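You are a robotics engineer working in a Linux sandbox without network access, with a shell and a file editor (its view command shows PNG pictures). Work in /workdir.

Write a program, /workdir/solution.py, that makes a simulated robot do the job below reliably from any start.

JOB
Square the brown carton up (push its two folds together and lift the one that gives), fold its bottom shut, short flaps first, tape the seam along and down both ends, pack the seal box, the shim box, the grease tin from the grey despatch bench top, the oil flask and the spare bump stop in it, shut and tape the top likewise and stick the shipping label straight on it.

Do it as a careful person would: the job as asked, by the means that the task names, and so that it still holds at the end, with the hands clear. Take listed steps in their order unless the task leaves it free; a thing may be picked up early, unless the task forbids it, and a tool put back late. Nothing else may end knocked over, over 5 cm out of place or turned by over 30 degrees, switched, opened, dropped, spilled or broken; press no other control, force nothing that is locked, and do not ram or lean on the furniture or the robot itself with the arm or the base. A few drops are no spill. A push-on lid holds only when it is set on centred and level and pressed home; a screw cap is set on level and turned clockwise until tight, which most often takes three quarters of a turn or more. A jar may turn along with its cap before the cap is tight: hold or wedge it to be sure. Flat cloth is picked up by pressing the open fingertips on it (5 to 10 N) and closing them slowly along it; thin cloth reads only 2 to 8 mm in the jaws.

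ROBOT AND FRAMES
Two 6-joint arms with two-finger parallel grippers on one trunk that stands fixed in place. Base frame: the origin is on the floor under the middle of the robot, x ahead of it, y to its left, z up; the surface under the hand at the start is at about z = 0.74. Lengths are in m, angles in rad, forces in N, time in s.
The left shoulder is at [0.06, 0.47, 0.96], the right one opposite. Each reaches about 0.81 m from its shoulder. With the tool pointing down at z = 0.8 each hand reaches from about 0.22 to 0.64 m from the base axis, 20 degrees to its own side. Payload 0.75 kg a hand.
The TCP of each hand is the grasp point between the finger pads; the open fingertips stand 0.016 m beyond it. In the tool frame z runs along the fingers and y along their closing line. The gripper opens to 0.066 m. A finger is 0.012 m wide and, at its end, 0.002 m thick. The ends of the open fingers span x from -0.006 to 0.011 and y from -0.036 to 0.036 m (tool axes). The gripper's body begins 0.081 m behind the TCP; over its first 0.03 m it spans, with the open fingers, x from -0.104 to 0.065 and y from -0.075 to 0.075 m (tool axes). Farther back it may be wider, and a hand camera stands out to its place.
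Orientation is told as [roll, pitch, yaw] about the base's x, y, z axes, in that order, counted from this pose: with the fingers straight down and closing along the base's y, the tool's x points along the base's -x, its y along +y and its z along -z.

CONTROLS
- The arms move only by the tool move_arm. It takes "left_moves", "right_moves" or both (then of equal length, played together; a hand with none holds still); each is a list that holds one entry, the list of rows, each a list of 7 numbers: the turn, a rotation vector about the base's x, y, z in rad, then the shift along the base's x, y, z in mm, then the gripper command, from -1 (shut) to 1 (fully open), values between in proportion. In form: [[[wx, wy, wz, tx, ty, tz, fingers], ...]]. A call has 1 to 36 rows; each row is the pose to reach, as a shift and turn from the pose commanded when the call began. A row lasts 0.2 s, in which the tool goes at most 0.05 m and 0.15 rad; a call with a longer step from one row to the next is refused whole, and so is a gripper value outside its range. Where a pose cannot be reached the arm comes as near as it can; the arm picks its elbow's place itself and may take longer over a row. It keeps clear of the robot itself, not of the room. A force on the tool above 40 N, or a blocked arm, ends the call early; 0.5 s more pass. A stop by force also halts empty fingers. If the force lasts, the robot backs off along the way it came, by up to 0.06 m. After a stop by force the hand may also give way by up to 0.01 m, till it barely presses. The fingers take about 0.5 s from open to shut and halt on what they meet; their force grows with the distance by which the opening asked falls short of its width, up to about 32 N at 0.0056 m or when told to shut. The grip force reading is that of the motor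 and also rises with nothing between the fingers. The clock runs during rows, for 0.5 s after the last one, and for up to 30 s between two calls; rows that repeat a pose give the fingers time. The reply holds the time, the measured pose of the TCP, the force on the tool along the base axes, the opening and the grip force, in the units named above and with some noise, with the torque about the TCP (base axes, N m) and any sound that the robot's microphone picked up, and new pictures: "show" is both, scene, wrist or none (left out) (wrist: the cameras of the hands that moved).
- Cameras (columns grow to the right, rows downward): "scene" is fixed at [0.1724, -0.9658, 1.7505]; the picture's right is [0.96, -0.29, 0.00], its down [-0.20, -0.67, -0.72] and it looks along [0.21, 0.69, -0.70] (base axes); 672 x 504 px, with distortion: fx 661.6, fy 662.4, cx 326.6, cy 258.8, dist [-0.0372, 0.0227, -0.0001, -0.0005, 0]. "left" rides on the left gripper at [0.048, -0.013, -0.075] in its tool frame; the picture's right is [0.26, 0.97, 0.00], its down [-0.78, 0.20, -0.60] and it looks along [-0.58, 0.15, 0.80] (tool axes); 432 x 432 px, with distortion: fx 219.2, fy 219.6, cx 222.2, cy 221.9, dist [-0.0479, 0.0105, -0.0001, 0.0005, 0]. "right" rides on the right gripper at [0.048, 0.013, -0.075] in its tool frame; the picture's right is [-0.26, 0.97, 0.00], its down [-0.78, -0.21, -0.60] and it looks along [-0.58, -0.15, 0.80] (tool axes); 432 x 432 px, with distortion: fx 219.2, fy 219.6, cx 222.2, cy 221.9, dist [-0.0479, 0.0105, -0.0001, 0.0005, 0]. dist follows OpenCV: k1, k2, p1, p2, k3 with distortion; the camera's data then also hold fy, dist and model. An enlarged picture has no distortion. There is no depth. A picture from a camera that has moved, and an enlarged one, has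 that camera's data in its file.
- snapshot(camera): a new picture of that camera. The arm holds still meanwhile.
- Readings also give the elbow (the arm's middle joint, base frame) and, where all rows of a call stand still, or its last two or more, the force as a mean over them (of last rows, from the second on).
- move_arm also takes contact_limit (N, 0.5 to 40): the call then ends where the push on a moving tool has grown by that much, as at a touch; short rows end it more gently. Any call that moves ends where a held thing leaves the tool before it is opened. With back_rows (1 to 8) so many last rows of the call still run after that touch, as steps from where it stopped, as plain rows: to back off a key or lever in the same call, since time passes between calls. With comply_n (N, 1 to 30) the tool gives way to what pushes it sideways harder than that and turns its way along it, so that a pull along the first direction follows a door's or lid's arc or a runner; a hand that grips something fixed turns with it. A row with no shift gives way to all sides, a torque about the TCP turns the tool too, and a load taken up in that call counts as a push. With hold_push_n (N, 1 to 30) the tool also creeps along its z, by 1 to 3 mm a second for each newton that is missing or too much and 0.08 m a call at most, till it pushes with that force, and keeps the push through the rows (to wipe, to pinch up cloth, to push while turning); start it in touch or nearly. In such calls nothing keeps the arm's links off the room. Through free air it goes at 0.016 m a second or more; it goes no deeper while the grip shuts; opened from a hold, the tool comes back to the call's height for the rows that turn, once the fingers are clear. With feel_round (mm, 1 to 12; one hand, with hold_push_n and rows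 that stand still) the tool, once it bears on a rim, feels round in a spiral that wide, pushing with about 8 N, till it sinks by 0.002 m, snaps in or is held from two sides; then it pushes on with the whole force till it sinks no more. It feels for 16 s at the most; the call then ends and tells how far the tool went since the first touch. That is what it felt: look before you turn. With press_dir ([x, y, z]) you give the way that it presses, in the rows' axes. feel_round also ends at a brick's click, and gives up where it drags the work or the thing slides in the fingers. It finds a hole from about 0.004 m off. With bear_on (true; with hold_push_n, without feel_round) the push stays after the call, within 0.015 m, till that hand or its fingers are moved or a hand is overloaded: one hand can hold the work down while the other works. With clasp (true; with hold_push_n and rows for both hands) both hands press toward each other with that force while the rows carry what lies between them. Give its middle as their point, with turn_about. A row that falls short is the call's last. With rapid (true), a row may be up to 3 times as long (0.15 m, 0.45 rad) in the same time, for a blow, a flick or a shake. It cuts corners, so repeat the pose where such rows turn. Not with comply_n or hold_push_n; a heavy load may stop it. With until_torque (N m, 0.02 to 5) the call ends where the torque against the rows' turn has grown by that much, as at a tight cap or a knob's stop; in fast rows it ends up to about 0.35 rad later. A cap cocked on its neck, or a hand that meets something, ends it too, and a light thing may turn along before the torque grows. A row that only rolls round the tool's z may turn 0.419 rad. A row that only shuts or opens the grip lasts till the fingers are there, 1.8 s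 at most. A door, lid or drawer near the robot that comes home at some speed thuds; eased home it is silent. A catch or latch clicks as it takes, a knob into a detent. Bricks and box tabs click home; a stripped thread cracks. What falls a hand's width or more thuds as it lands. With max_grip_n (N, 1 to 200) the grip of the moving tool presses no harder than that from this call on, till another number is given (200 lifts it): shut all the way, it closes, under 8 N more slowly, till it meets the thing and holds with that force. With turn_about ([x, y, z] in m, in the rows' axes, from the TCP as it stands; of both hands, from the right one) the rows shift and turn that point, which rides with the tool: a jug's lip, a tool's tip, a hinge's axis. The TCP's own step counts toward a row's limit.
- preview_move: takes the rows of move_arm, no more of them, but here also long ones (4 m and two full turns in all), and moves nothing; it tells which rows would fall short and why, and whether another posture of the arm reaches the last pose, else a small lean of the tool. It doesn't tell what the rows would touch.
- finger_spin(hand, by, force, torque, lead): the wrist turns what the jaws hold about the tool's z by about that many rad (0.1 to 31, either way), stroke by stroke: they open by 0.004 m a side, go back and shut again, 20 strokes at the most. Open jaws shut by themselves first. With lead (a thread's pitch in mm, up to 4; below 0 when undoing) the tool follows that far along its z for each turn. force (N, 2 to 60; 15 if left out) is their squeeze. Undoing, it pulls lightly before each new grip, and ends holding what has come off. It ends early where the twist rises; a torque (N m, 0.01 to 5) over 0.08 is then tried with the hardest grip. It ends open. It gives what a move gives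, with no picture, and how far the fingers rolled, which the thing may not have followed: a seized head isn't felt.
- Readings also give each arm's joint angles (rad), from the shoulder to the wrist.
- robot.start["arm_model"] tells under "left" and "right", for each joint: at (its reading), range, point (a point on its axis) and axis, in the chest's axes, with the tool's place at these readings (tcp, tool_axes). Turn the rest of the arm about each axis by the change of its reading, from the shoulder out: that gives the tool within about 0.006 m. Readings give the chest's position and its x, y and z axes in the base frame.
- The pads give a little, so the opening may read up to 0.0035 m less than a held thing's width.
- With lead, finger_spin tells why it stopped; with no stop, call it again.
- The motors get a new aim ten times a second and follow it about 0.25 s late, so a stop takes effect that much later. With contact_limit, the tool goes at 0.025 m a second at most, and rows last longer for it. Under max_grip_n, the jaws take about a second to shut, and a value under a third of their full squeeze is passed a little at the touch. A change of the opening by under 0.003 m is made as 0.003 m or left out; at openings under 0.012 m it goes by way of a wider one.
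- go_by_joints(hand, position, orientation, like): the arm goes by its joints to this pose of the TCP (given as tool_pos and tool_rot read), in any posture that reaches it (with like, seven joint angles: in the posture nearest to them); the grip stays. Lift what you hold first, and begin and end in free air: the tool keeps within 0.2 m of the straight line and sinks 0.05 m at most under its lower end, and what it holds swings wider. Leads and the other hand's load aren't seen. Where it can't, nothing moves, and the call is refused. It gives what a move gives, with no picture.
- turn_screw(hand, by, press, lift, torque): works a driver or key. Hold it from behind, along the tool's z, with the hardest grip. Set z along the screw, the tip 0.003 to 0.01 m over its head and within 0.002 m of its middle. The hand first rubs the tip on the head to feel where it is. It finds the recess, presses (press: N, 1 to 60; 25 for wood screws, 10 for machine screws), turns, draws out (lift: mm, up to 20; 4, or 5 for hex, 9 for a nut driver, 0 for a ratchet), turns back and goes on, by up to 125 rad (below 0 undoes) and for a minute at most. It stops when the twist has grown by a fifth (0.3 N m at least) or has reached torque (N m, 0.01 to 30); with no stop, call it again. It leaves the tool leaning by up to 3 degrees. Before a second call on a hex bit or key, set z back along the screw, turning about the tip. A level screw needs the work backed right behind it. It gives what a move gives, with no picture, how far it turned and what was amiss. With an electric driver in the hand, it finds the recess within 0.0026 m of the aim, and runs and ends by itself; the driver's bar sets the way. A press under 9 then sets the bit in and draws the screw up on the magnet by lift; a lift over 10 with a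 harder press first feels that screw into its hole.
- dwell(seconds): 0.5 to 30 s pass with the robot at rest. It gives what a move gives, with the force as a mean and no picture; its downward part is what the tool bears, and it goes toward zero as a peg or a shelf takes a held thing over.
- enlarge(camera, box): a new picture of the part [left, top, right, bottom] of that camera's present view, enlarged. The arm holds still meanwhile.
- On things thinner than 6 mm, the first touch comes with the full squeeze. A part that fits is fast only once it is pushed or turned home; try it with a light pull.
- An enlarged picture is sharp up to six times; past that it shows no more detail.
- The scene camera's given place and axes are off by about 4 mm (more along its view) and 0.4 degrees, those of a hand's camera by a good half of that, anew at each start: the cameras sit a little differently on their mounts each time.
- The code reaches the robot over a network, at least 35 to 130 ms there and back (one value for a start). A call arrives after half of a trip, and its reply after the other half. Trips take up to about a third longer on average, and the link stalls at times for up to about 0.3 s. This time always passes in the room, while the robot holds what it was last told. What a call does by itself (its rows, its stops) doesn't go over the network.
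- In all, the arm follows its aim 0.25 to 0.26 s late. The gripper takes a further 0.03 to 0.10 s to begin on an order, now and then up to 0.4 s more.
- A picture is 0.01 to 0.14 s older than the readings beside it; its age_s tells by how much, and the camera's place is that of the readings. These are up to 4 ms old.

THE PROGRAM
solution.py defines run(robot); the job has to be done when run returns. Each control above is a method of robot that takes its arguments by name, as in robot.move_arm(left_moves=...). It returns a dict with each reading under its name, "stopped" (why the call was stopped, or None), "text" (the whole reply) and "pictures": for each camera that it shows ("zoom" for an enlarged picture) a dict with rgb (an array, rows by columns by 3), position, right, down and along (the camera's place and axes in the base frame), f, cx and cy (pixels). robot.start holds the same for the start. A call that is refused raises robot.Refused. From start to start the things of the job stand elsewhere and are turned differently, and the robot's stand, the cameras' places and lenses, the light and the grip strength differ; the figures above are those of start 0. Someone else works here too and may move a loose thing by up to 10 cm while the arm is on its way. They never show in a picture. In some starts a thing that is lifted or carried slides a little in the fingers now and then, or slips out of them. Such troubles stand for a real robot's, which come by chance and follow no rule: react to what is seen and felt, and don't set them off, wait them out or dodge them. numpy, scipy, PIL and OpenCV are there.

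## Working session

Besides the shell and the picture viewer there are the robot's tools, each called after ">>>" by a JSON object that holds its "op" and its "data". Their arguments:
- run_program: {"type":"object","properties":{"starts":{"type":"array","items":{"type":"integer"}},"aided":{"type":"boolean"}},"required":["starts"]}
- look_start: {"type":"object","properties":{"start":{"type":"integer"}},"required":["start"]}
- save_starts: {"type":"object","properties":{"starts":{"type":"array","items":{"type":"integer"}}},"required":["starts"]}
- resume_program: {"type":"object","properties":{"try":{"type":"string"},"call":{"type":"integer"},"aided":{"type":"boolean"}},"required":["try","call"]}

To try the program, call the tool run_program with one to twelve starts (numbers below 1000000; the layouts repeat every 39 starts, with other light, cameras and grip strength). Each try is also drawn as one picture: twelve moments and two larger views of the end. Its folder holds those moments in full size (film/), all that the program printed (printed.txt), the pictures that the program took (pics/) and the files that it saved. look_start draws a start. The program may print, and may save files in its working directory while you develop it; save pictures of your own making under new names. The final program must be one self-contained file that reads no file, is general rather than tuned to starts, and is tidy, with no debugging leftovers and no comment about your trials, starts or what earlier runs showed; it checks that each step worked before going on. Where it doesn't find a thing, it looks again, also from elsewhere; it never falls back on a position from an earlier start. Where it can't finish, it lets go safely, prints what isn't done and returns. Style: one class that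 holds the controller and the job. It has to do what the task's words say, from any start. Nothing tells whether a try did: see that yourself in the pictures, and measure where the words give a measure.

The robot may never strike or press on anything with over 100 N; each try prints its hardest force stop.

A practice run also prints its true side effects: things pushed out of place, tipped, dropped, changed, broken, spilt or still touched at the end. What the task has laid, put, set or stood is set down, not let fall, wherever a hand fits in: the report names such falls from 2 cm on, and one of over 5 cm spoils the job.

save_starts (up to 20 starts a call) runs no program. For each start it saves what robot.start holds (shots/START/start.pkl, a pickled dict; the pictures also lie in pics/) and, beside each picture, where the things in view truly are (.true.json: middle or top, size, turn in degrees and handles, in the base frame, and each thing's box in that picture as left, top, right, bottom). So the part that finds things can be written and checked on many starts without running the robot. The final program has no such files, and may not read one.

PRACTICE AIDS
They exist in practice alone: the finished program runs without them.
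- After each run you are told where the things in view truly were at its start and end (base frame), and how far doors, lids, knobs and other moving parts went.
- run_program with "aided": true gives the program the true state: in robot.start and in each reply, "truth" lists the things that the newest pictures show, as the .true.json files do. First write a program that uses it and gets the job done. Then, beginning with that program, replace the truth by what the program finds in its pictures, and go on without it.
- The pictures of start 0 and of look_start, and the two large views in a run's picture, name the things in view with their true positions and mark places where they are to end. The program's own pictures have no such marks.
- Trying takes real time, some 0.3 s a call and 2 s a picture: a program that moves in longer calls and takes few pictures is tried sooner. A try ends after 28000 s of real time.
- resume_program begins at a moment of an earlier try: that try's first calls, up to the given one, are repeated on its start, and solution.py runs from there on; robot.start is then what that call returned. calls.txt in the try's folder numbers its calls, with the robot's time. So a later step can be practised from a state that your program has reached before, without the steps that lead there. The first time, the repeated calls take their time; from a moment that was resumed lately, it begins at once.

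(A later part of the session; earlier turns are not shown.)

```bash
cd /workdir && cat src/e_bench.py
```

```text
    # ------------------------------------------------------------ the bench and the places for the work

    def survey(self):
        """Finds the carton, the bench's edges, the leaflet's board and everything else."""
        views = self.overview()
        self.calibrate(views)
        maps, grid = self.above(views, ["card", "grey", "light"], TABLE, (0.12, -0.6), (0.85, 0.6), 0.004)
        top, step = np.maximum(maps["card"], maps["grey"]), [1, 1, 1, -1, -1, -1]
        self.near_edge = grid[np.convolve(top[:70, 25:200].mean(axis=1), step, "valid").argmax() + 3, 0, 0]
        self.left_edge = grid[0, np.convolve(top[50:120, 190:].mean(axis=0), step, "valid").argmin() + 193, 1]
        far = np.s_[90:, :225]
        _, foot = match({name: maps[name][far] for name in maps}, grid[far], BOARD, np.arange(-15, 16, 2) * DEG)
        self.blocks["board"] = board(foot, 0.215)
        for name in THINGS:
            if self.find_near(name, views, pose([0.45, -0.6 if name == "tape gun" else 0.1, TABLE]), 0.38) is None:
                self.spot(name, views)
        del self.blocks["unseen"]

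    def misfit(self, needs, names):
        """How much room the work lacks: at the arms' limits, and between these blocks and the arms or the carton."""
        middles, radii, margin = needs
        lacks = [0.02 - margin / 7]
        for name in names:
            gaps = block_gap(self.blocks[name], middles) - radii
            lacks += [0.02 - gaps[radii > 0].min(), 0.7 * (0.022 - gaps[radii == 0].min())]
        return np.linalg.norm(np.maximum(lacks, 0))

    def best_place(self, places, work):
        """The first of the places where the work has room and is within reach, else the one that lacks least."""
        best = np.inf, None
        for place in places:
            misfit = self.misfit(work(place), FIXTURES)
            if misfit < best[0] - 0.001:
                best = misfit, place
            if misfit < 0.001:
                break
        return best[1]

    def suits(self, work, place, planned, slack):
        """Whether a place near the planned one is about as good for the work."""
        names = set(self.blocks) - {"bench", "carton"}
        near = np.abs(difference(place, planned) * [1, 1, 0, 0, 0, 0.2]).max() < 0.025 + 2 * slack
        return near and self.misfit(work(place), names) < self.misfit(work(planned), names) + slack

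    def places_near(self, x, y, degrees, height, turns):
        """Frames on the bench about a wanted one, nearest first."""
        steps = product((0, 0.02, 0.04, -0.02, -0.04), np.arange(-0.18, 0.07, 0.02), turns)
        steps = sorted(steps, key=lambda step: np.linalg.norm(np.array(step) * [1.3, 1, 0.003]))
        return [standing(x + dx, y + dy, (degrees + turn) * DEG, height)
                for dx, dy, turn in steps if x + dx > self.near_edge + 0.085]

    def plan(self):
        """Chooses the places for squaring, taping and packing, and notes what part of the bench they take."""
        edge = self.near_edge
        folds = self.places_near(max(0.36, edge + 0.11), 0.04, -90, 0, (0, 8, -8, 16, -16))
        self.fold_place, self.slide = self.best_place(product(folds, (0, 0.04, 0.08)), lambda choice: squaring(*choice))
        places = self.places_near(max(0.35, edge + 0.12), -0.1, -38, ON_END, (0, 8, -8, 16, -16, 24))
        self.work_place = self.best_place(places, taping)
        places = self.places_near(max(0.35, edge + 0.13), -0.05, -75, ON_END, (0, 6, -8, -16))
        self.pack_place = self.best_place(places, packing)
        points = [carton_points(lying(fold, 0.03), 0.03) for fold in self.drag_way(self.fold_place)]
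        points += [carton_points(frame) for frame in standing_up(lying(self.fold_place, np.pi / 2), self.pack_place)]
        points += [carton_points(blend(self.pack_place, self.work_place, share)) for share in (0.3, 0.6)]
        middles, radii, _ = joined(squaring(self.fold_place, 0), taping(self.work_place), packing(self.pack_place),
                                   sweep([("left", on_blank("left", [self.fold_place], 0.045)[0])], points))
        low = middles[:, 2] - radii < TABLE + 0.05
        self.taken = middles[low, :2], np.maximum(radii[low], 0.005)

    def spare_room(self, name, place):
        """How far an item at this place is from the part of the bench that the work takes."""
        middles, radii = self.taken
        frame, half = thing_block(name, place)
        return (block_gap((frame, half), np.c_[middles, np.full(len(radii), frame[2, 3])]) - radii).min()

    # ------------------------------------------------------------ items

    def gap(self, hand, frames, blocks):
        """The least gap between these blocks and an arm at any of these poses."""
        middles, radii, _ = sweep([(hand, frame) for frame in frames], [])
        return min((block_gap(block, middles) - radii).min() for block in blocks)

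    def merit(self, hand, frame, blocks):
        """How well a hand can get to a pose among blocks: its least gap or joint margin, in m, up to 12 mm."""
        joints, margin = self.posture(hand, frame)
        if margin < 0.05:
            return -1
        way_in = [frame @ pose(-back * Z) for back in (0, 0.02, 0.04, 0.065)] + [hovering(hand, frame)]
        over = min(self.posture(hand, way, joints)[1] for way in (way_in[2], leaned(hand, shifted(frame, 0.06 * Z))))
        return min(self.gap(hand, way_in, blocks), (margin - 0.05) / 24, over / 5, 0.012) if over > 0 else -1

    def around(self, name, **instead):
        """The blocks round a thing; the hands' fingertips may come down to the bench and to flat card."""
        blocks = {**self.blocks, **instead}
        flat = ["bench", "carton"] if min(blocks["carton"][1]) < 0.01 else ["bench"]
        return [(shifted(frame, -0.01 * Z) if other in flat else frame, half)
                for other, (frame, half) in blocks.items() if other != name]

    def grasps(self, name, hand, place, leans, blocks, least=-0.002):
        """Usable tool poses round an item at this place, the most fitting first. Round items sit deep in the jaws."""
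        length, width, height, _ = THINGS[name]
        depth = 0.009 if length == width else 0.003
        middle = np.array([-0.008 * (name == "oil flask"), 0, height / 2 + depth / 3])
        home = bearing(place[:3, 3] - shoulder(hand)) - bearing(place[:, 0])
        turns = home + np.arange(0, 360, 20) * DEG if length == width else np.array([0, np.pi])
        found = []
        for lean, tilt, turn in product(leans, (0, 12, -12) if length != width else [0], turns):
            grasp = pose(middle, rot(Z * turn) @ hand_axes(lean, tilt)) @ pose(depth * Z - FINGERTIP)
            merit = self.merit(hand, place @ grasp, blocks)
            merit -= 0.008 * sum(np.linalg.norm(difference(place @ grasp, miss) * [8, 8, 8, 1, 1, 1]) < 0.3
                                 for miss in self.misses)
            if merit > least:
                found.append((merit - 2e-4 * (abs(lean - leans[0]) + abs(tilt)) - 1e-3 * abs(wrap(turn - home)), grasp))
        return [grasp for _, grasp in sorted(found, key=lambda entry: -entry[0])]

    def packing_grasps(self, name, place, least=-0.002):
        """Grasps by which an item can be set level into the carton when that stands ready for packing."""
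        blocks = self.around(name, carton=carton_block(self.pack_place, np.pi / 2, np.r_[OPEN, SHUT]))
        return self.grasps(name, "left", place, SLOTS[name][1] + np.array([0, 10, -10, 20, -20]), blocks, least)

    def unmoved(self, name, hand, slack):
        """Whether the hand's camera shows a thing about where it was; if not, it is looked for."""
        place = self.places[name]
        if self.find_near(name, [self.picture(hand)], place, 0.02, 10, 0.38) is None:
            self.spot(name)
            return False
        return np.abs(difference(place, self.places[name]) * [1, 1, 0, 0, 0, 0.07]).max() < slack

    def pick(self, name, hand, choose, force):
        """Grips a thing by the grasp that choose gives for its place, with looks on the way down; gives that grasp."""
        for slack in (0.009, 0.009, 0.012, 0.016, 0.022):
            grasp = choose(self.places[name])
            self.travel(grip={hand: 1}, **{hand: hovering(hand, self.places[name] @ grasp)})
            if self.unmoved(name, hand, slack):
                self.move(free=[hand], **{hand: self.places[name] @ grasp @ pose(-0.04 * Z)})
                self.settle(hand)
                if self.unmoved(name, hand, slack):
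                    break
        else:
            raise Trouble(f"the {name} is not where it was seen")
        self.move(speed=0.05, **{hand: [self.places[name] @ grasp @ pose(-back * Z) for back in (0.035, 0)]})
        if self.offset(hand)[2] > 0.008:
            self.misses.append(self.goal[hand])
            raise Trouble(f"the fingers did not get down round the {name}")
        self.move(grip={hand: -1}, rest=7, options={"max_grip_n": force})
        self.held[hand] = name, inverse(self.tool(hand)) @ self.places[name]
        del self.blocks[name]
        return grasp

    def holds(self, hand):
        """Whether the jaws stand at the width of what they should hold."""
        name = self.held[hand][0]
        return -0.011 < self.opening(hand) - {"tape gun": 0.026, "label": 0}.get(name, 2 * THINGS[name][1]) < 0.005

    def take_item(self, name, hand, choose):
        """Picks an item up, after a look at how it sits between the fingers."""
        self.pick(name, hand, choose, 10)
        meant = self.held[hand][1]
        place = self.find_near(name, [self.picture(hand)], self.places[name], 0.02, 20, 0.42)
        self.blocks.pop(name, None)
        if place is not None:
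            self.held[hand] = name, inverse(self.tool(hand)) @ place
        if not self.holds(hand) or np.linalg.norm((self.held[hand][1] - meant)[:3, 3]) > 0.015:
            self.release(hand)
            raise Trouble(f"the {name} was not gripped properly")
        self.move(speed=0.1, free=[hand], **{hand: self.raised(hand, 0.07)})

    def release(self, hand, gap=0.008):
        """Opens the jaws a little, and notes where the thing now stands."""
        name, frame = self.held.pop(hand)
        place = self.tool(hand) @ frame
        self.places[name] = standing(*place[:2, 3], bearing(place[:, 0]), 0)
        self.blocks[name] = thing_block(name, self.places[name])
        self.move(grip={hand: min(1.0, (self.opening(hand) + gap + 0.002) / 0.033 - 1)}, rest=3)

    def set_down(self, hand, place):
        """Sets what the hand holds down on the bench."""
        name, frame = self.held[hand]
        target = shifted(place @ inverse(frame), 0.001 * Z)
        self.travel(**{hand: leaned(hand, shifted(target, 0.07 * Z))})
        self.move(free=[hand], **{hand: shifted(target, 0.02 * Z)})
        self.move(speed=0.02, **{hand: target})
        if not self.holds(hand):
            raise Trouble(f"the {name} slipped out")
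        self.release(hand, 0.016)
        self.move(free=[hand], speed=0.1, **{hand: self.back_and_up(hand, 0.04, 0.05)})

    def ready(self, name, place, least=-0.002):
        return self.spare_room(name, place) > 0.015 and len(self.packing_grasps(name, place, least)) > 0

    def parking(self, name, hand, grasp, final=True):
        """A free place for an item in this grasp: out of the work's way if final, else just nearer to the left arm."""
        size, blocks = THINGS[name][0], self.around(name)
        low, high = (max(self.near_edge, 0.2) + size + 0.01, -0.2), (0.66, self.left_edge - size - 0.005)
        spots = level_grid(low, high, 0.02, TABLE).reshape(-1, 3)
        others = [block for other, block in self.blocks.items() if other not in (name, "bench")]
        free = np.min([block_gap(block, spots + 0.01 * Z) for block in others], axis=0) - size
        away = (np.linalg.norm(spots[:, None, :2] - self.taken[0], axis=2) - self.taken[1]).min(axis=1) - size
        far = np.linalg.norm((spots - shoulder("left"))[:, :2], axis=1)
        now = np.linalg.norm((self.places[name][:3, 3] - shoulder("left"))[:2])
        usable = (free > 0.012) & (away > 0.005 if final else far < now - 0.06)
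        worth = np.minimum(free, 0.035) + final * np.minimum(away, 0.04) - (0.1 if final else 1) * np.abs(far - 0.35)
        for k in sorted(np.nonzero(usable)[0], key=lambda k: -worth[k])[:60]:
            home = bearing(spots[k] - shoulder(hand)) - bearing(-grasp[:, 0])
            for turn in (0, 0.7, -0.7, 1.5, -1.5, 2.3, -2.3):
                place = standing(*spots[k, :2], home + turn, 0)
                if self.merit(hand, place @ grasp, blocks) > 0.006 and (not final or self.ready(name, place, 0.005)):
                    return place
        return None

    def park(self, name):
        """Moves an item out of the work's way, or at least towards the left arm."""
        self.spot(name)
        if self.ready(name, self.places[name]):
            return
        leans = {"left": [SLOTS[name][1], 10, 25, 40, 50, 0, -10, -20], "right": [45, 30, 15, 0, -10]}
        for final, hand in product((True, False), SIDE):
            for grasp in self.grasps(name, hand, self.places[name], leans[hand], self.around(name))[:4]:
                place = self.parking(name, hand, grasp, final)
                if place is not None:
                    self.withdraw(OTHER[hand])
                    self.take_item(name, hand, lambda seen: self.checked(name, hand, seen, grasp))
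                    return self.set_down(hand, place)
        self.draw_out(name)

    def draw_out(self, name):
        """Draws an item that is hemmed in or too far off a little way over the bench, by a fingertip on its top."""
        place, balls = self.places[name], np.array(thing_balls(name))
        others = [block for other, block in self.blocks.items() if other not in (name, "bench")]

        def worth(step):
            middles = apply(place, balls[:, :3]) + np.array([0.2, 0.5, 1])[:, None, None] * step
            gaps = np.min([block_gap(block, middles) - balls[:, 3] for block in others], axis=(0, 2))
            inside = min(middles[-1, :, 0].min() - self.near_edge, self.left_edge - middles[-1, :, 1].max()) - 0.035
            far = np.linalg.norm(middles[-1].mean(axis=0) - shoulder("left"))
            return np.minimum(gaps, 0.03).sum() + 10 * min(inside, 0) - 0.2 * far

        step = max((0.05 * heading(angle) for angle in np.arange(0, 360, 15) * DEG), key=worth)
        top = apply(place, (THINGS[name][2] + 0.001) * Z)
        touches = [(hand, tip_pose(top, slope(heading(bearing(top - shoulder(hand)) + aside), dip * DEG), -Z))
                   for hand, dip, aside in product(SIDE, (80, 65, 50), (0, 0.6, -0.6, 1.2, -1.2))]
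        merits = [min(0.004, *(self.merit(hand, frame, self.around(name)) for frame in (touch, shifted(touch, step))))
                  for hand, touch in touches]
        if max(merits) < -0.008:
            raise Trouble(f"there is no way to move the {name} aside")
        hand, touch = touches[np.argmax(merits)]
        self.withdraw(OTHER[hand])
        self.press_along(grip=-1, **{hand: [touch, shifted(touch, step)]})
        self.places[name] = shifted(place, step)
        self.spot(name)

    def checked(self, name, hand, place, grasp):
        if self.merit(hand, place @ grasp, self.around(name)) < -0.006:
            raise Trouble(f"the {name} cannot be gripped as planned")
        return grasp

    def clear_bench(self):
        """Moves aside the items that are in the work's way or that could not be packed from where they are."""
        for _ in range(4):
            names = [name for name in SLOTS if not self.ready(name, self.places[name])]
            for name in sorted(names, key=lambda name: -self.places[name][1, 3]):
                with suppress(Trouble):
                    self.attempt(self.park, name, tries=1)
        for name in SLOTS:
            if self.spare_room(name, self.places[name]) < 0:
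                raise Trouble(f"the {name} is still in the way")
```

```bash
cd /workdir && cat src/a_geom.py
```

```text
from contextlib import suppress
from functools import partial
from itertools import cycle, islice, product

import cv2
import numpy as np
from scipy.ndimage import map_coordinates
from scipy.spatial.transform import Rotation

X, Y, Z = np.eye(3)
DEG = np.pi / 180
CUBE = np.array(list(np.ndindex(2, 2, 2))) * 2.0 - 1
TABLE = 0.74
SIDE = {"left": 1, "right": -1}
CAMERAS = ("left", "right", "scene")
FIXTURES = ("label", "tape gun", "board", "stand")
OTHER = {"left": "right", "right": "left"}
RAMP = 0.006 * np.arange(15)
JOINT_LOW = np.array([-3.05, -1.815, 0.035, -3.05, 0.2, -3.05])
JOINT_HIGH = np.array([3.05, 1.22, 3.106, 3.05, 2.199, 3.05])
STIFFNESS = np.array([50, 250, 260, 75, 250, 8.6])
TOOL_DOWN = np.diag([-1.0, 1.0, -1.0])
FINGERTIP = np.array([0.0025, 0.0, 0.016])
FINGER_EDGES = np.array([[0.0104, 0.0412, 0.004], [0.0086, 0.0332, 0.016],
                         [-0.0017, 0.0332, 0.016], [-0.0038, 0.0332, 0.004]])
FINGER_HULL = np.array([*product((-0.004, 0.011), (-0.002, 0.005), [0.018]),
                        *product((-0.027, 0.027), (-0.002, 0.03), [-0.042]),
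                        *product((-0.027, 0.027), (0, 0.03), [-0.068])])
FINGER_BALLS = [(0.001, 0.011, 0.005), (0.004, -0.004, 0.01), (0.007, -0.024, 0.016), (0.011, -0.048, 0.022)]

# Carton: inner length and width, card thickness, and for the long and the short sides the
# crease's distance from the walls' middle and the flap's length.
LENGTH, WIDTH, CARD = 0.24, 0.17, 0.0035
CREASE, FLAP, SLOT = (0.051, 0.047), (0.085, 0.086), 0.004
ON_FLAPS, ON_END = CREASE[0] + FLAP[0], CREASE[0] + CARD
OPEN, SHUT = np.zeros(4), np.full(4, np.pi / 2)
LABEL_Y = 0.038

# Spots inside the carton that the hands clasp it in line with, to stand it up and to turn it over.
STANDING_SPOT, TURNING_SPOT = np.array([0, 0.028, 0.02]), np.array([0, 0, -0.02])

# Each item's place in the carton, clear of the short flaps' sweep, and the hand's lean (degrees) that lets it in.
SLOTS = {
    "seal box": ((-0.005, -0.04, 0), 16),
    "shim box": ((0.08, -0.04, 0), 36),
    "grease tin": ((-0.005, -0.04, 0.03), 24),
    "oil flask": ((0, 0.04, 0), 10),
    "spare bump stop": ((0, 0.04, 0.028), 20),
}

# The tape gun in its own frame (x along the handle, z along the axle): its roll, its roller and balls that cover it.
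ROLL, ROLLER, GUN_LEAN = np.array([0.036, 0.01, 0.029]), np.array([0.1415, -0.05, 0.029]), 53
AT_END, AT_TOP = LENGTH / 2 + CARD + 0.012, ON_END + 0.012
GUN_BALLS = np.array([[*ROLL, 0.056], [*ROLLER, 0.028], [0.1, -0.03, 0.029, 0.03], [-0.14, -0.0165, 0.029, 0.02]])

# Ranges of hue and saturation, and the least brightness against the bench.
COLOURS = {
    "card": ((24, 42), (0.2, 0.52), 0.15),
    "tape": ((20, 35.5), (0.53, 0.84), 0.3),
    "orange": ((13, 28.5), (0.47, 2), 0.3),
    "amber": ((13, 38), (0.44, 2), 0.3),
    "red": ((-14, 11), (0.22, 2), 0.4),
    "green": ((120, 165), (0.17, 2), 0.25),
    "blue": ((208, 236), (0.2, 2), 0.6),
    "grey": ((-99, 399), (-1, 0.14), 0.66),
}

# Patterns of things seen from above. A part is a colour map, a weight, a shape and the holes in that shape;
# a shape is a disc (x, y, radius) or a rectangle (x, y, half length, half width).
BLANK = [("card", 1, (0, 0, 0.205, 0.136)), ("card", -0.7, (0, 0, 0.245, 0.176), (0, 0, 0.205, 0.136))]
BOARD = [("light", 4, (0.006, 0, 0.006, 0.21)), ("light", -3, (-0.006, 0, 0.006, 0.21)),
         ("grey", 2, (-0.006, 0, 0.006, 0.21)), ("light", 1, (0.04, 0, 0.04, 0.21))]
GUN_ON_RIM = [("tape", 1, (0.02, 0, 0.065, 0.02)), ("tape", -1, (0.02, 0, 0.065, 0.05), (0.02, 0, 0.065, 0.03)),
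              ("tape", -0.5, (-0.12, 0, 0.05, 0.02)), ("red", 1, (-0.12, 0, 0.05, 0.015)), ("red", -2, (0, 0, 0.05))]


def striped_box(colour, length, width):
    box, stripe = (0, 0, length, width), (0, 0.74 * width, length, 0.26 * width)
    white = (0, -0.26 * width, length, 0.74 * width)
    around = (0, -0.26 * width - 0.004, length + 0.006, 0.74 * width + 0.002)
    return [(colour, 1, stripe), (colour, -1, (0, 0.74 * width, length + 0.008, 0.26 * width + 0.008), stripe),
            ("light", 0.7, white), ("light", -0.7, around, box), (colour, -1, around)]


# Things on the bench: half length, half width, height and pattern.
THINGS = {
    "seal box": (0.0375, 0.025, 0.032, striped_box("blue", 0.0375, 0.025)),
    "shim box": (0.0275, 0.02, 0.022, striped_box("red", 0.0275, 0.02)),
    "grease tin": (0.0255, 0.0255, 0.026, [
        ("green", 1.4, (0, 0, 0.0255), (0, 0, 0.019)),
        ("green", -0.6, (0, 0, 0.011)),
        ("green", -0.7, (0, 0, 0.031), (0, 0, 0.0255))]),
    "oil flask": (0.047, 0.022, 0.03, [
        ("blue", 1, (-0.011, 0, 0.036, 0.022), (-0.011, 0, 0.029, 0.015)),
        ("blue", -0.5, (-0.011, 0, 0.028, 0.014)),
        ("dark", 0.4, (0.038, 0, 0.006, 0.008)), ("dark", -0.35, (0.038, 0, 0.006, 0.02), (0.038, 0, 0.006, 0.011)),
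        ("blue", -0.5, (-0.011, 0, 0.042, 0.028), (-0.011, 0, 0.036, 0.022))]),
    "spare bump stop": (0.022, 0.022, 0.04, [
        ("orange", 0.5, (0, 0, 0.019), (0, 0, 0.007)), ("amber", 0.2, (0, 0, 0.019), (0, 0, 0.007)),
        ("amber", -0.4, (0, 0, 0.03), (0, 0, 0.022)),
        ("glow", -0.6, (0, 0, 0.0055)), ("glow", 0.6, (0, 0, 0.016), (0, 0, 0.007))]),
    "label": (0.057, 0.038, 0.075, [
        ("light", 1.3, (0, 0, 0.057, 0.038), (0, 0, 0.05, 0.031)),
        ("light", -1.3, (0, 0, 0.064, 0.045), (0, 0, 0.057, 0.038)),
        ("dark", 0.4, (0.025, 0, 0.056, 0.058), (0, 0, 0.06, 0.04))]),
    "tape gun": (0.1535, 0.0625, 0.05, [
        ("red", 0.5, (0.036, 0.01, 0.037)),
        ("red", -0.4, (0.036, 0.01, 0.05), (0.036, 0.01, 0.038)),
        ("red", 0.7, (-0.089, -0.0165, 0.064, 0.0105)),
        ("red", -0.7, (-0.093, -0.0165, 0.068, 0.018), (-0.089, -0.0165, 0.064, 0.0105))]),
}


class Trouble(Exception):
    """A step of the job cannot be finished."""


# ---------------------------------------------------------------- geometry


def rot(vector):
    return cv2.Rodrigues(np.asarray(vector, float))[0]


def rotvec(matrix):
    return Rotation.from_matrix(matrix[:3, :3]).as_rotvec()


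def unit(vector):
    return np.asarray(vector, float) / np.linalg.norm(vector)


def wrap(angle, period=2 * np.pi):
    return (angle + period / 2) % period - period / 2


def heading(angle):
    return np.array([np.cos(angle), np.sin(angle), 0.0])


def bearing(vector):
    return np.arctan2(vector[1], vector[0])


def pose(position=(0, 0, 0), axes=np.eye(3)):
    result = np.eye(4)
    result[:3, :3], result[:3, 3] = axes, position
    return result


def inverse(frame):
    return pose(-frame[:3, :3].T @ frame[:3, 3], frame[:3, :3].T)


def apply(frame, points):
    return np.asarray(points, float) @ frame[:3, :3].T + frame[:3, 3]


def shifted(frame, step):
    return pose(step) @ frame


def turned(frame, vector, about):
    return pose(about - rot(vector) @ about, rot(vector)) @ frame


def nudged(frame, change):
    """The frame shifted by change[:3] and turned in its place by change[3:]."""
    return pose(frame[:3, 3] + change[:3], rot(change[3:]) @ frame[:3, :3])


def difference(start, end):
    return np.r_[end[:3, 3] - start[:3, 3], rotvec(end[:3, :3] @ start[:3, :3].T)]


def blend(start, end, share):
    return nudged(start, difference(start, end) * share)


def axes(z, x):
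    """Axes with z as given and x as near as can be to the given one."""
    z = unit(z)
    x = unit(x - z * np.dot(x, z))
    return np.c_[x, np.cross(z, x), z]


def tip_pose(point, z, x):
    """Tool pose with the middle between the fingertips at point."""
    return pose(point, axes(z, x)) @ pose(-FINGERTIP)


def slope(towards, angle):
    """Direction that runs along towards and dips by angle."""
    return np.cos(angle) * unit(towards) - np.sin(angle) * Z


# ---------------------------------------------------------------- arms


def shoulder(hand):
    return np.array([0.06, 0.47 * SIDE[hand], 0.96])


def chain(hand, joints):
    """Tool pose, elbow and wrist for the six joint angles."""
    turn = -SIDE[hand] * Z
    upper = rot(turn * joints[0]) @ rot(Y * joints[1])
    fore = upper @ rot(Y * joints[2])
    tool = fore @ rot(turn * joints[3]) @ rot(Y * joints[4]) @ rot(turn * joints[5])
    elbow = shoulder(hand) + upper @ [0.06, 0, 0.3]
    wrist = elbow + 0.3 * fore[:, 2]
    return pose(wrist + 0.2 * tool[:, 2], tool), elbow, wrist


def forward(hand, joints):
    return chain(hand, joints)[0]


def lag(hand, joints, way):
    """How far the soft joints trail their command, by weight and by friction, when turning that way."""

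    def height(angles):
        tool, elbow, wrist = chain(hand, angles)
        return 0.3 * elbow[2] + 0.3 * wrist[2] + 0.4 * tool[2, 3]

    weight = np.array([height(joints + step) - height(joints) for step in 1e-4 * np.eye(6)]) / 1e-4
    friction = np.abs(weight) * [0, 0.029, 0.022, 0.02, 0, 0] + [0.0022, 0.0028, 0.003, 0.002, 0.004, 0.002]
    return weight * [0, 0.052, 0.037, 0.1, 0.04, 0] + way * friction


def joints_for(hand, frame, near=np.zeros(6)):
    """Joint angles for a tool pose that follow on from near, and their margin (below 0: out of reach).

    The wrist is always bent the same way, so that it never has to pass through straight.
    """
    sign = -SIDE[hand]
    wrist = frame[:3, 3] - 0.2 * frame[:3, 2] - shoulder(hand)
    upper, crook, reach = np.hypot(0.06, 0.3), np.arctan2(0.06, 0.3), np.linalg.norm(wrist)
    bend = np.arccos(np.clip((reach**2 - upper**2 - 0.09) / (0.6 * upper), -1, 1))
    lean = np.arctan2(np.hypot(*wrist[:2]), wrist[2]) - np.arctan2(0.3 * np.sin(bend), upper + 0.3 * np.cos(bend))
    rest = (rot(Z * bearing(wrist)) @ rot(Y * (lean + bend))).T @ frame[:3, :3]
    joints = np.array([sign * bearing(wrist), lean - crook, bend + crook, sign * bearing(rest[:, 2]),
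                       np.arccos(np.clip(rest[2, 2], -1, 1)), sign * bearing(rest[2] * [-1, 1, 0])])
    joints[[3, 5]] = near[[3, 5]] + wrap(joints[[3, 5]] - near[[3, 5]])
    return joints, min((joints - JOINT_LOW).min(), (JOINT_HIGH - joints).min(), 10 * (0.603 - reach))


def pressed(hand, frame, force, point=FINGERTIP):
    """The pose to aim at so that the soft arm, held up at frame, pushes with this force at a point of the tool."""
    joints = joints_for(hand, frame)[0]
    levers = [apply(forward(hand, joints + step), point) - apply(frame, point) for step in 1e-4 * np.eye(6)]
    return forward(hand, joints + np.array(levers) @ force / 1e-4 / STIFFNESS)


def leaned(hand, frame):
    """The pose, leaned about its TCP as far as the arm's length asks, or to keep the wrist bent."""
    for _ in range(45):
        joints, home = joints_for(hand, frame)[0], shoulder(hand) - frame[:3, 3]
        if np.linalg.norm(apply(frame, -0.2 * Z) - shoulder(hand)) > 0.585 or joints[1] > 1.17:
            axis = np.cross(home, frame[:3, 2])
        elif joints[4] < 0.3:
            axis = np.cross(home, Z)
        else:
            break
        frame = nudged(frame, np.r_[0, 0, 0, 2 * DEG * unit(axis)])
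    return frame


def hovering(hand, grasp):
    """The pose from which a hand looks at what it is about to grip."""
    return leaned(hand, grasp @ pose(-0.09 * Z))


def room(hand, frames):
    """The arm's least margin on a way through these poses."""
    joints, least = joints_for(hand, frames[0])
    for start, end in zip(frames, frames[1:]):
        for share in (0.25, 0.5, 0.75, 1):
            joints, margin = joints_for(hand, blend(start, end, share), joints)
            least = min(least, margin)
    return least


def easiest(hand, way, choices):
    """The first of the choices for which the arm has room on way(choice), else the one with the most room."""
    return max(choices, key=lambda choice: min(room(hand, way(choice)), 0.25))


def arm_balls(hand, joints, opening=0.066, load=()):
    """Middles and radii of balls that cover the fingers, what they hold, the hand and the forearm."""
    tool, elbow, wrist = chain(hand, joints)
    balls = [*load, [0.052, 0, -0.08, 0.022], [-0.095, 0, -0.113, 0.028], [-0.055, 0, -0.113, 0.028],
             [-0.012, 0, -0.115, 0.034], [0, 0, -0.17, 0.034], [0, 0, -0.21, 0.042]]
    for y in (-1, 1):
        balls += [[0.0025, y * (opening / 2 + out), z, radius] for out, z, radius in FINGER_BALLS]
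        balls += [[0, y * 0.062, -0.082, 0.02], [0, y * 0.025, -0.082, 0.02]]
    balls = np.array(balls)
    return np.r_[apply(tool, balls[:, :3]), np.linspace(wrist, elbow, 7)[1:]], np.r_[balls[:, 3], [0.045] * 6]


def block_gap(block, points):
    """Distances of points from a block (its frame and half sizes), below 0 inside it."""
    beyond = np.abs(apply(inverse(block[0]), points)) - block[1]
    return np.linalg.norm(np.maximum(beyond, 0), axis=-1) + np.minimum(beyond.max(axis=-1), 0)


def board(foot, half_width):
    """The block behind the face of the leaflet's board, which leans back from its foot."""
    return foot @ pose(axes=rot(Y * 36 * DEG)) @ pose([0.15, 0, 0.165]), [0.15, half_width, 0.165]


# ---------------------------------------------------------------- carton


def carton_panels(frame, corner=np.pi / 2, flaps=np.zeros(8)):
    """Middles, axes and half sizes of the four walls, the four upper and the four lower flaps.

    The frame lies in the middle of the walls, x along the long ones and z along the creases between
    them. Each group runs -y, +x, +y, -x. Corner is the angle between the walls, 0 when flat.
    """
    across = np.array([np.cos(corner), np.sin(corner), 0.0])
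    middles, turns, halves = np.zeros((12, 3)), np.zeros((12, 3, 3)), np.zeros((12, 3))
    for i in range(4):
        sign, short = (1 if i < 2 else -1), i % 2
        along, size = (sign * across, WIDTH) if short else (sign * X, LENGTH)
        foot = sign * X * LENGTH / 2 if short else -sign * across * WIDTH / 2
        out = np.array([along[1], -along[0], 0.0])
        middles[i], turns[i], halves[i] = foot + out * CARD / 2, [along, Z, out], [size / 2, CREASE[short], CARD / 2]
        for k, up in ((4 + i, Z), (8 + i, -Z)):
            cos, sin = np.cos(flaps[k - 4]), np.sin(flaps[k - 4])
            run, face = cos * up - sin * out, cos * out + sin * up
            middles[k] = foot + up * CREASE[short] + run * FLAP[short] / 2 + face * CARD / 2
            turns[k], halves[k] = [along, run, face], [size / 2 - SLOT, FLAP[short] / 2, CARD / 2]
    return apply(frame, middles), turns @ frame[:3, :3].T, halves


def lying(fold, corner):
    """The carton's frame when it lies on a long wall whose left fold is at this frame on the bench."""
    return fold @ pose([(LENGTH + WIDTH * np.cos(corner)) / 2, 0, CARD + WIDTH / 2 * np.sin(corner)], np.c_[X, Z, -Y])


def standing(x, y, turn, height):
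    return pose([x, y, TABLE + height], rot(Z * turn))


def at_height(place, height):
    return shifted(place, (TABLE + height - place[2, 3]) * Z)


def corners(boxes):
    middles, turns, halves = boxes
    return middles[:, None] + (CUBE * halves[:, None]) @ turns


def grounded(frame, corner, flaps):
    """The carton's frame, raised or lowered until the carton rests on the bench."""
    return shifted(frame, (TABLE - corners(carton_panels(frame, corner, flaps))[..., 2].min()) * Z)


def carton_block(frame, corner, flaps):
    points = corners(carton_panels(np.eye(4), corner, flaps)).reshape(-1, 3)
    return frame @ pose((points.max(axis=0) + points.min(axis=0)) / 2), np.ptp(points, axis=0) / 2


def carton_points(frame, corner=np.pi / 2, flaps=np.zeros(8)):
    """Points spread over all the carton's panels."""
    middles, turns, halves = carton_panels(frame, corner, flaps)
    spots = np.array([[x, y, 0] for x in np.linspace(-1, 1, 11) for y in np.linspace(-1, 1, 4)])
    return (middles[:, None] + (spots * halves[:, None]) @ turns).reshape(-1, 3)


def thing_block(name, place):
    """The block that a thing takes up, mirrored into the bench; the label's block is that of its feeder."""
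    length, width, height, _ = THINGS[name]
    if name == "label":
        return place @ pose(0.0135 * X), np.array([0.072, 0.062, height])
    return place, np.array([length, width, height])


def tape_boxes(gun):
    """Middles, axes and half sizes of boxes that make up the gun's roll and the tape that runs to its roller."""
    frames = [gun @ pose(ROLL, rot(Z * angle)) for angle in np.arange(6) * np.pi / 6]
    frames = np.array(frames + [gun @ pose([0.106, -0.011, 0.029], rot(-Z * 62 * DEG)), gun @ pose(ROLLER)])
    halves = [[0.0516, 0.0138, 0.024]] * 6 + [[0.052, 0.001, 0.024], [0.011, 0.011, 0.024]]
    return frames[:, :3, 3], frames[:, :3, :3].transpose(0, 2, 1), np.array(halves)


def on_rim(place, side):
    """The tape gun's frame when its roll stands on its rim at a place, with the roller up (side 1) or down (-1)."""
    lean, height = {1: (20, 0.052), -1: (-6, 0.059)}[side]
    return at_height(place, height) @ pose(axes=rot(-Y * lean * DEG) @ rot(-X * side * np.pi / 2)) @ pose(-ROLL)


def thing_balls(name):
    """Balls that cover a thing, in its own frame."""
    length, width, height, _ = THINGS[name]
    return GUN_BALLS if name == "tape gun" else [[x * (length - width), 0, height / 2, 1.3 * width] for x in (-1, 1)]


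def beyond(aim, reached, wanted):
    """An aim on the bench, corrected by a limited part of what was missed."""
    return slid(aim, np.clip(0.8 * difference(reached, wanted)[[0, 1, 5]], [-0.02, -0.02, -0.12], [0.02, 0.02, 0.12]))


def slid(frame, change):
    """The frame shifted over the bench by change[:2] and turned about the upright by change[2]."""
    return nudged(frame, np.r_[change[:2], 0, 0, 0, change[2]])
```

```bash
cd /workdir && cat src/d_look.py && sed -n 1,120p src/b_vision.py
```

```text
    # ------------------------------------------------------------ looking

    def picture(self, camera, box=None):
        """A view through a camera, with the parts that the arms hide marked as not known."""
        if camera in SIDE:
            self.call("dwell", seconds=0.5)
        if box is None:
            reply = self.call("snapshot", camera=camera)
        else:
            reply = self.call("enlarge", camera=camera, box=[int(edge) for edge in box])
        picture = next(iter(reply["pictures"].values()))
        lens, rgb = straighten(picture)
        view = dict(lens=lens, camera=camera, mount=camera_pose(picture))
        if camera in SIDE:
            view.update(joints=self.joints(camera), mount=inverse(self.reading(camera)) @ view["mount"])
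        eye, hidden = self.eye(view), np.zeros(rgb.shape[:2], np.uint8)
        grey = bench_colour(view, eye, rgb)
        self.grey[camera] = self.grey[camera] if grey is None else grey
        view.update(colour_maps(rgb, self.grey[camera]))
        for hand in SIDE:
            if hand == camera:
                for side in (-1, 1):
                    finger = (FINGER_HULL + self.opening(hand) / 2 * Y) * [1, side, 1]
                    fill_hull(hidden, project(view, inverse(self.tool(hand)) @ eye, finger))
                continue
            for middle, radius in zip(*arm_balls(hand, self.joints(hand), self.opening(hand))):
                depth = (middle - eye[:3, 3]) @ eye[:3, 2]
                if depth > 0.02:
                    size = (radius + 0.015) / depth * view["lens"][0, 0]
                    pixel = np.clip(project(view, eye, middle), -9000, 9000).astype(int)
                    cv2.circle(hidden, pixel.tolist(), int(size), 1, -1)
        hidden &= (view["value"] < 0.7) & (view["tape"] < 0.5)
        view["known"] = 1 - cv2.dilate(hidden, np.ones((5, 5))).astype(np.float32)
        return view

    def eye(self, view, errors=None):
        """Where the view's camera truly was."""
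        camera = view["camera"]
        errors = (errors or self.errors)[camera]
        mount = nudged(view["mount"], errors[12:])
        return true_pose(camera, errors, view["joints"]) @ mount if camera in SIDE else mount

    def above(self, views, names, height, low, high, step):
        return from_above(views, [self.eye(view) for view in views], names, height, low, high, step)

    def facing(self, hand, place, target, roll=0.0):
        """Tool pose with the hand's camera at place, seeing target where the fingers leave its picture free."""
        mount = self.mount[hand]
        sight = axes(mount[:3, :3] @ [0, -0.4, 1], X)
        home = unit((shoulder(hand) - place) * [1, 1, 0])
        turn = axes(np.asarray(target) - place, rot(Z * roll) @ home - 0.3 * Z) @ sight.T
        return pose(place - turn @ mount[:3, 3], turn)

    def viewpoints(self, hand, target, places, rolls=(0, 0.6, -0.6, 1.2, -1.2), other=None):
        """Those poses for a look at target from these places that the arm can take in free air."""
        other = self.aim[OTHER[hand]] if other is None else joints_for(OTHER[hand], other)[0]
        for place in places:
            for roll in rolls:
                frame = self.facing(hand, np.array(place, float), target, roll)
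                joints, margin = joints_for(hand, frame)
                if margin > 0.12 and self.clearance(hand, joints, other) > 0.035:
                    yield frame

    def look(self, hand, target, places):
        """A view of target from the first of these places that the hand can get to, as a list."""
        for frame in self.viewpoints(hand, target, places):
            self.travel(grip={hand: 1}, **{hand: frame})
            return [self.picture(hand)]
        return []

    def withdraw(self, *hands):
        """Takes hands up and to their own sides."""
        self.travel(**{hand: pose([0.26, 0.36 * SIDE[hand] - 0.12, 1.06], TOOL_DOWN) for hand in hands})

    def overview(self):
        """Views that together show the whole bench."""
        views = []
        for hand, targets in (("right", [(0.42, -0.6), (0.48, -0.22)]),
                              ("left", [(0.36, -0.04), (0.55, 0.2), (0.32, 0.28)])):
            for x, y in targets:
                places = [(x - back, y + SIDE[hand] * 0.04, z) for back in (0.06, 0.1, 0.15) for z in (1.14, 1.2)]
                views += self.look(hand, [x, y, TABLE], places)
            self.withdraw(hand)
        return views + [self.picture("scene")]

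    def views_of(self, target, hands, turn=0.0):
        """Views of target by those of these hands that are empty, each from its own side, and by the scene camera."""
        frames = {}
        for hand in [hand for hand in hands if hand not in self.held]:
            way = bearing(shoulder(hand) - target) + SIDE[hand] * turn
            places = [target + out * heading(way + aside) + up * Z
                      for out, up in ((0.25, 0.29), (0.29, 0.26), (0.19, 0.35)) for aside in (0, 0.4, -0.4)]
            for frame in islice(self.viewpoints(hand, target, places, other=frames.get(OTHER[hand])), 1):
                frames[hand] = frame
        if frames:
            self.travel(grip=dict.fromkeys(frames, 1), **frames)
        return [self.picture(camera) for camera in [*frames, "scene"]]

    def calibrate(self, views):
        """Finds the flat carton and, from views of it in many postures, how the arms and cameras truly stand."""
        views = list(views)
        maps, grid = self.above(views, ["card"], TABLE + 0.007, (0.05, -0.75), (0.8, 0.25), 0.005)
        score, fold = match(maps, grid, BLANK, np.arange(-170, -9, 4) * DEG)
        if score < 0.4:
            raise Trouble("the flat carton was not found")
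        middle, fold = fold[:3, 3], fold @ pose([-(LENGTH + WIDTH) / 2, 0, -0.007])
        chance = np.random.default_rng(0)
        for hand in ("right", "left"):
            places = middle + chance.uniform([-0.28, -0.3, 0.22], [0.06, 0.36, 0.42], (150, 3))
            frames = list(self.viewpoints(hand, middle, places, (-1.3, -0.6, 0, 0.6, 1.3)))
            postures = np.array([joints_for(hand, frame)[0] for frame in frames]) * [2, 2, 2, 1, 1, 0.7]
            nearest, chosen = np.linalg.norm(postures - postures.mean(axis=0), axis=1), []
            for _ in range(7):
                chosen.append(nearest.argmax())
                nearest = np.minimum(nearest, np.linalg.norm(postures - postures[chosen[-1]], axis=1))
            for k in sorted(chosen, key=lambda k: postures[k, 5]):
                self.travel(**{hand: frames[k]})
                views.append(self.picture(hand))
            self.withdraw(hand)

        seen = {hand: np.zeros(18) for hand in SIDE}
        for hand in SIDE:
            seen[hand][12:15] = camera_shift([view for view in views if view["camera"] == hand])

        def errors(x):
            return dict(left=seen["left"] + x[4:22], right=seen["right"] + x[22:40], scene=np.r_[np.zeros(12), x[40:]])

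        def scene(x):
            corner = 2 * DEG + x[3]
            return carton_panels(lying(slid(fold, x), corner), corner), [self.eye(view, errors(x)) for view in views]

        arm = [0.012] * 3 + [0.05] * 3 + [0.007] * 3 + [0.01] * 3 + [0.0005] * 3 + [0.005] * 3
        spread = [0.05, 0.05, 0.2, 0.004] + arm + arm + [0.005] * 3 + [0.007] * 3
        x, share = fit_outline(views, scene, spread, (0.06, 0.04, 0.02, 0.01, 0.005, 0.003, 0.002))
        if share < 0.5:
            raise Trouble("the cameras' views of the flat carton do not agree")
        self.errors = errors(x)
        self.goal = {hand: self.tool(hand) for hand in SIDE}
        self.note_carton(lying(slid(fold, x), 2 * DEG), 2 * DEG, np.zeros(8))

    def note_carton(self, frame, corner, flaps):
        self.carton, self.corner, self.flaps = grounded(frame, corner, flaps), corner, np.array(flaps)
        self.blocks["carton"], self.postures = carton_block(self.carton, corner, flaps), [self.carton]

    def locate(self, hands=SIDE, corner=0.1, flaps=0.05):
        """Looks where the carton is and how it is folded. Corner and flaps tell how unsure these angles are.

        If it is not as expected, it is looked at from other sides, and other places and ways of being folded are tried.
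        """

        def fit(frame, upper, spread):
            def state(x):
                angles = self.corner + x[3], np.r_[np.minimum(upper + x[4:], 92 * DEG), self.flaps[4:]]
                return grounded(slid(frame, x), *angles), *angles

            spread = np.r_[spread[:4], spread[4:] if frame[2, 2] > 0.5 else [0.01] * 4]
            eyes = [self.eye(view) for view in views]
            x, score = fit_shape(views, eyes, lambda x: carton_panels(*state(x)), ("card", "tape"), spread)
            return score, state(x)

        narrow = np.r_[0.03, 0.03, 0.15, corner, np.broadcast_to(flaps, 4)]
        guesses = [(frame, self.flaps[:4], narrow) for frame in self.postures]
        for turn, least in ((0, 0.8), (0.6, 0.77), (-0.5, 0.72)):
            views = self.views_of(self.carton[:3, 3], hands, turn)
            score, found = max((fit(*guess) for guess in guesses), key=lambda result: result[0])
            if score > least:
                self.note_carton(*found)
                return
            wide = np.r_[0.05, 0.05, 0.3, 0.05 + corner, [0.2, 0.1] * 2]
            guesses = guesses[:len(self.postures)] + [(found[0], found[2][:4], wide)]
            guesses += [(slid(frame, [0, 0, angle]), self.flaps[:4], wide)
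                        for frame in self.postures for angle in (-0.7, 0, 0.7)]
            if found[0][2, 2] > 0.5:
                guesses += [(found[0], SHUT * shut, wide) for shut in ([0, 0, 0, 0], [0, 1, 0, 1], [1, 1, 1, 1])]
        raise Trouble("the carton was not found in a shape that it can have")

    def find_near(self, name, views, place, within=0.13, degrees=180, least=0.52):
        """Finds a thing near a place and heading, first roughly and then closely, and notes where it is."""
        length, width, height, pattern = THINGS[name]
        degrees = min(degrees, 60) if name == "label" else degrees
        rough, fine = (within, 0.003, np.arange(-degrees, degrees + 1, 10)), (0, 0.0012, np.arange(-10, 11))
        for extra, step, turns in (rough, fine):
            low, high = place[:2, 3] - (length + 0.02 + extra), place[:2, 3] + (length + 0.02 + extra)
            maps, grid = self.above(views, {part[0] for part in pattern}, TABLE + height, low, high, step)
            angles = [0] if length == width else bearing(place[:, 0]) + turns * DEG
            score, place = match(maps, grid, pattern, angles, length + 0.005)
        if score < least:
            return None
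        self.places[name] = shifted(place, -height * Z)
        self.blocks[name] = thing_block(name, self.places[name])
        return self.places[name]

    def spot(self, name, views=None):
        """Looks for a thing where it was last, from above and from aside, else all over the bench."""
        for again in (False, True):
            if again or name not in self.places:
                middle = pose([0.45, -0.55 if name == "tape gun" else 0.05, TABLE])
                views = self.overview() if again or not views else views
                if self.find_near(name, views, middle, 0.45, least=0.25) is None:
                    continue
            target = apply(self.places[name], THINGS[name][2] * Z)
            hand = min(SIDE, key=lambda hand: np.linalg.norm(target - shoulder(hand)) - 0.03 * SIDE[hand])
            way = bearing(shoulder(hand) - target)
            for aside, nearest, height in ((0, 0.04, 0.25), (1.2, 0.13, 0.3), (-1.2, 0.13, 0.3)):
                places = [target + (nearest + out) * heading(way + aside) + height * Z
                          for out in (0, 0.04, 0.08, 0.13, 0.18, -0.09)]
                if self.find_near(name, self.look(hand, target, places), self.places[name]) is not None:
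                    return self.places[name]
        raise Trouble(f"the {name} was not found")
# ---------------------------------------------------------------- pictures


def arm_foot(hand, errors):
    return shifted(turned(np.eye(4), errors[6:9], shoulder(hand)), errors[9:12])


def true_pose(hand, errors, joints):
    """True tool pose for joint readings. Errors: six joint offsets, the arm's turn and shift, its camera's."""
    return arm_foot(hand, errors) @ forward(hand, joints + errors[:6])


def camera_pose(picture):
    left, _, right = np.linalg.svd(np.array([picture["right"], picture["down"], picture["along"]], float).T)
    return pose(picture["position"], left @ right)


def straighten(picture):
    """The picture's lens matrix and its colours, free of distortion."""
    lens = np.array([[picture["f"], 0, picture["cx"]], [0, picture["f"], picture["cy"]], [0, 0, 1]])
    rgb = picture["rgb"]
    if "dist" in picture:
        real = lens + np.diag([0, picture["fy"] - picture["f"], 0])
        rgb = cv2.undistort(rgb, real, np.array(picture["dist"], float), None, lens)
    return lens, cv2.GaussianBlur(rgb.astype(np.float32), (0, 0), 0.7)


def bench_colour(view, eye, rgb):
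    """The colour of the grey bench in this view, or None if too little of it shows."""
    pixels = np.round(project(view, eye, level_grid((0.25, -0.75), (0.53, 0.35), 0.006, TABLE).reshape(-1, 3)))
    columns, rows = pixels[((pixels >= 0) & (pixels < rgb.shape[1::-1])).all(axis=1)].astype(int).T
    colours = rgb[rows, columns]
    neutral = colours.min(axis=1) > np.maximum(0.75 * colours.max(axis=1), 60)
    colours = colours[neutral & (colours[:, 2] > 0.95 * colours[:, 0])]
    if len(colours) < 200:
        return None
    return np.median(colours[colours[:, 1] > 0.7 * np.percentile(colours[:, 1], 80)], axis=0)


def band(value, low, high, soft):
    return np.clip(np.minimum(value - low, high - value) / soft + 0.5, 0, 1)


def colour_maps(picture, grey):
    """A map of each colour that matters, taken against the bench's grey; overexposed reds look too yellow."""
    rgb = picture / grey
    hue, saturation, value = np.moveaxis(cv2.cvtColor(rgb, cv2.COLOR_RGB2HSV), 2, 0)
    hue = (hue + 60) % 360 - 60 - 5 * band(picture[..., 0], 249, 999, 8)
    maps = {name: band(hue, *hues, 5) * band(saturation, *saturations, 0.1) * band(value, dark, 9, 0.15)
            for name, (hues, saturations, dark) in COLOURS.items()}
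    light = np.log(np.clip(cv2.morphologyEx(rgb.min(axis=2), cv2.MORPH_CLOSE, np.ones((5, 5))), 0.7, 1.5))
    return dict(maps, value=value, saturation=saturation, warmth=rgb[..., 0] - rgb[..., 2], light=light,
                dark=band(value, -1, 0.6, 0.3), glow=maps["amber"] * np.log(np.maximum(value / 0.3, 1)))


def level_grid(low, high, step, height):
    """Points on a level plane; rows run along x and columns along y."""
    lines = [np.arange(start, end, step) for start, end in zip(low, high)]
    return np.stack(np.meshgrid(*lines, [height], indexing="ij"), -1)[:, :, 0]


def project(view, eye, points):
    local = (np.asarray(points, float) - eye[:3, 3]) @ eye[:3, :3]
    return local[..., :2] / np.maximum(local[..., 2:], 1e-3) * view["lens"][0, 0] + view["lens"][:2, 2]


def sample(image, pixels):
    return map_coordinates(image, [pixels[..., 1], pixels[..., 0]], order=1)


def fill_hull(mask, pixels):
    cv2.fillConvexPoly(mask, cv2.convexHull(np.round(np.clip(pixels, -9000, 9000) * 16).astype(np.int32)), 1, shift=4)


def silhouette(view, eye, boxes):
    mask = np.zeros(view["value"].shape, np.uint8)
    for pixels in project(view, eye, corners(boxes)):
        fill_hull(mask, pixels)
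    return mask


def box_points(boxes, which, spots):
    middles, turns, halves = boxes
    return middles[which] + np.einsum("ni,nij->nj", spots * halves[which], turns[which])


def outline(view, eye, boxes):
    """Points on the boxes' edges that lie on their common outline: boxes, spots, pixels and normals."""
    which, spots, runs = [], [], []
    for k, half in enumerate(boxes[2]):
        for axis in np.nonzero(half > 0.004)[0]:
            steps = (np.arange(int(half[axis] / 0.005) + 1) + 0.5) / (int(half[axis] / 0.005) + 1) * 2 - 1
            for corner in CUBE[CUBE[:, axis] > 0]:
                spots.append(np.where(np.arange(3) == axis, steps[:, None], corner))
                which += [k] * len(steps)
                runs += [boxes[1][k, axis]] * len(steps)
    which, spots, runs = np.array(which), np.concatenate(spots), np.array(runs)
    points = box_points(boxes, which, spots)
    pixels = project(view, eye, points)
    normals = (project(view, eye, points + 1e-3 * runs) - pixels)[:, ::-1] * [1, -1]
    normals /= np.linalg.norm(normals, axis=1)[:, None] + 1e-9
    beyond = np.einsum("nci,ni->nc", project(view, eye, corners(boxes))[which] - pixels[:, None], normals)
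    normals *= -np.sign(beyond.mean(axis=1))[:, None]
    keep = (np.minimum(beyond.max(axis=1), -beyond.min(axis=1)) < 0.01) & ((points - eye[:3, 3]) @ eye[:3, 2] > 0.03)
    mask = silhouette(view, eye, boxes).astype(np.float32)
    for off in (2, 4):
        keep &= sample(mask, pixels + off * normals) < 0.3
    keep &= sample(view["known"], pixels) > 0.99
    return which[keep], spots[keep], pixels[keep], normals[keep]


def warm_edges(view, pixels, normals, reach):
    """How far along each normal, within reach, a warm colour ends; NaN where it does not."""
    steps = np.arange(-reach - 3, reach + 3.1, 0.5)
    line = pixels[:, None] + normals[:, None] * steps[:, None]
    warmth, known = sample(view["warmth"], line), sample(view["known"], line) > 0.99
    fall = warmth[:, 4:-8] - warmth[:, 8:-4]
    fall *= known[:, :-12] & known[:, 12:] & (warmth[:, :-12] > 0.1) & (warmth[:, 12:] < 0.5 * warmth[:, :-12])
    weighted = fall / np.maximum(warmth[:, :-12], 0.2) / (1 + 0.7 * (steps[6:-6] / reach) ** 2)
    best = np.clip(weighted.argmax(axis=1), 1, fall.shape[1] - 2)
```

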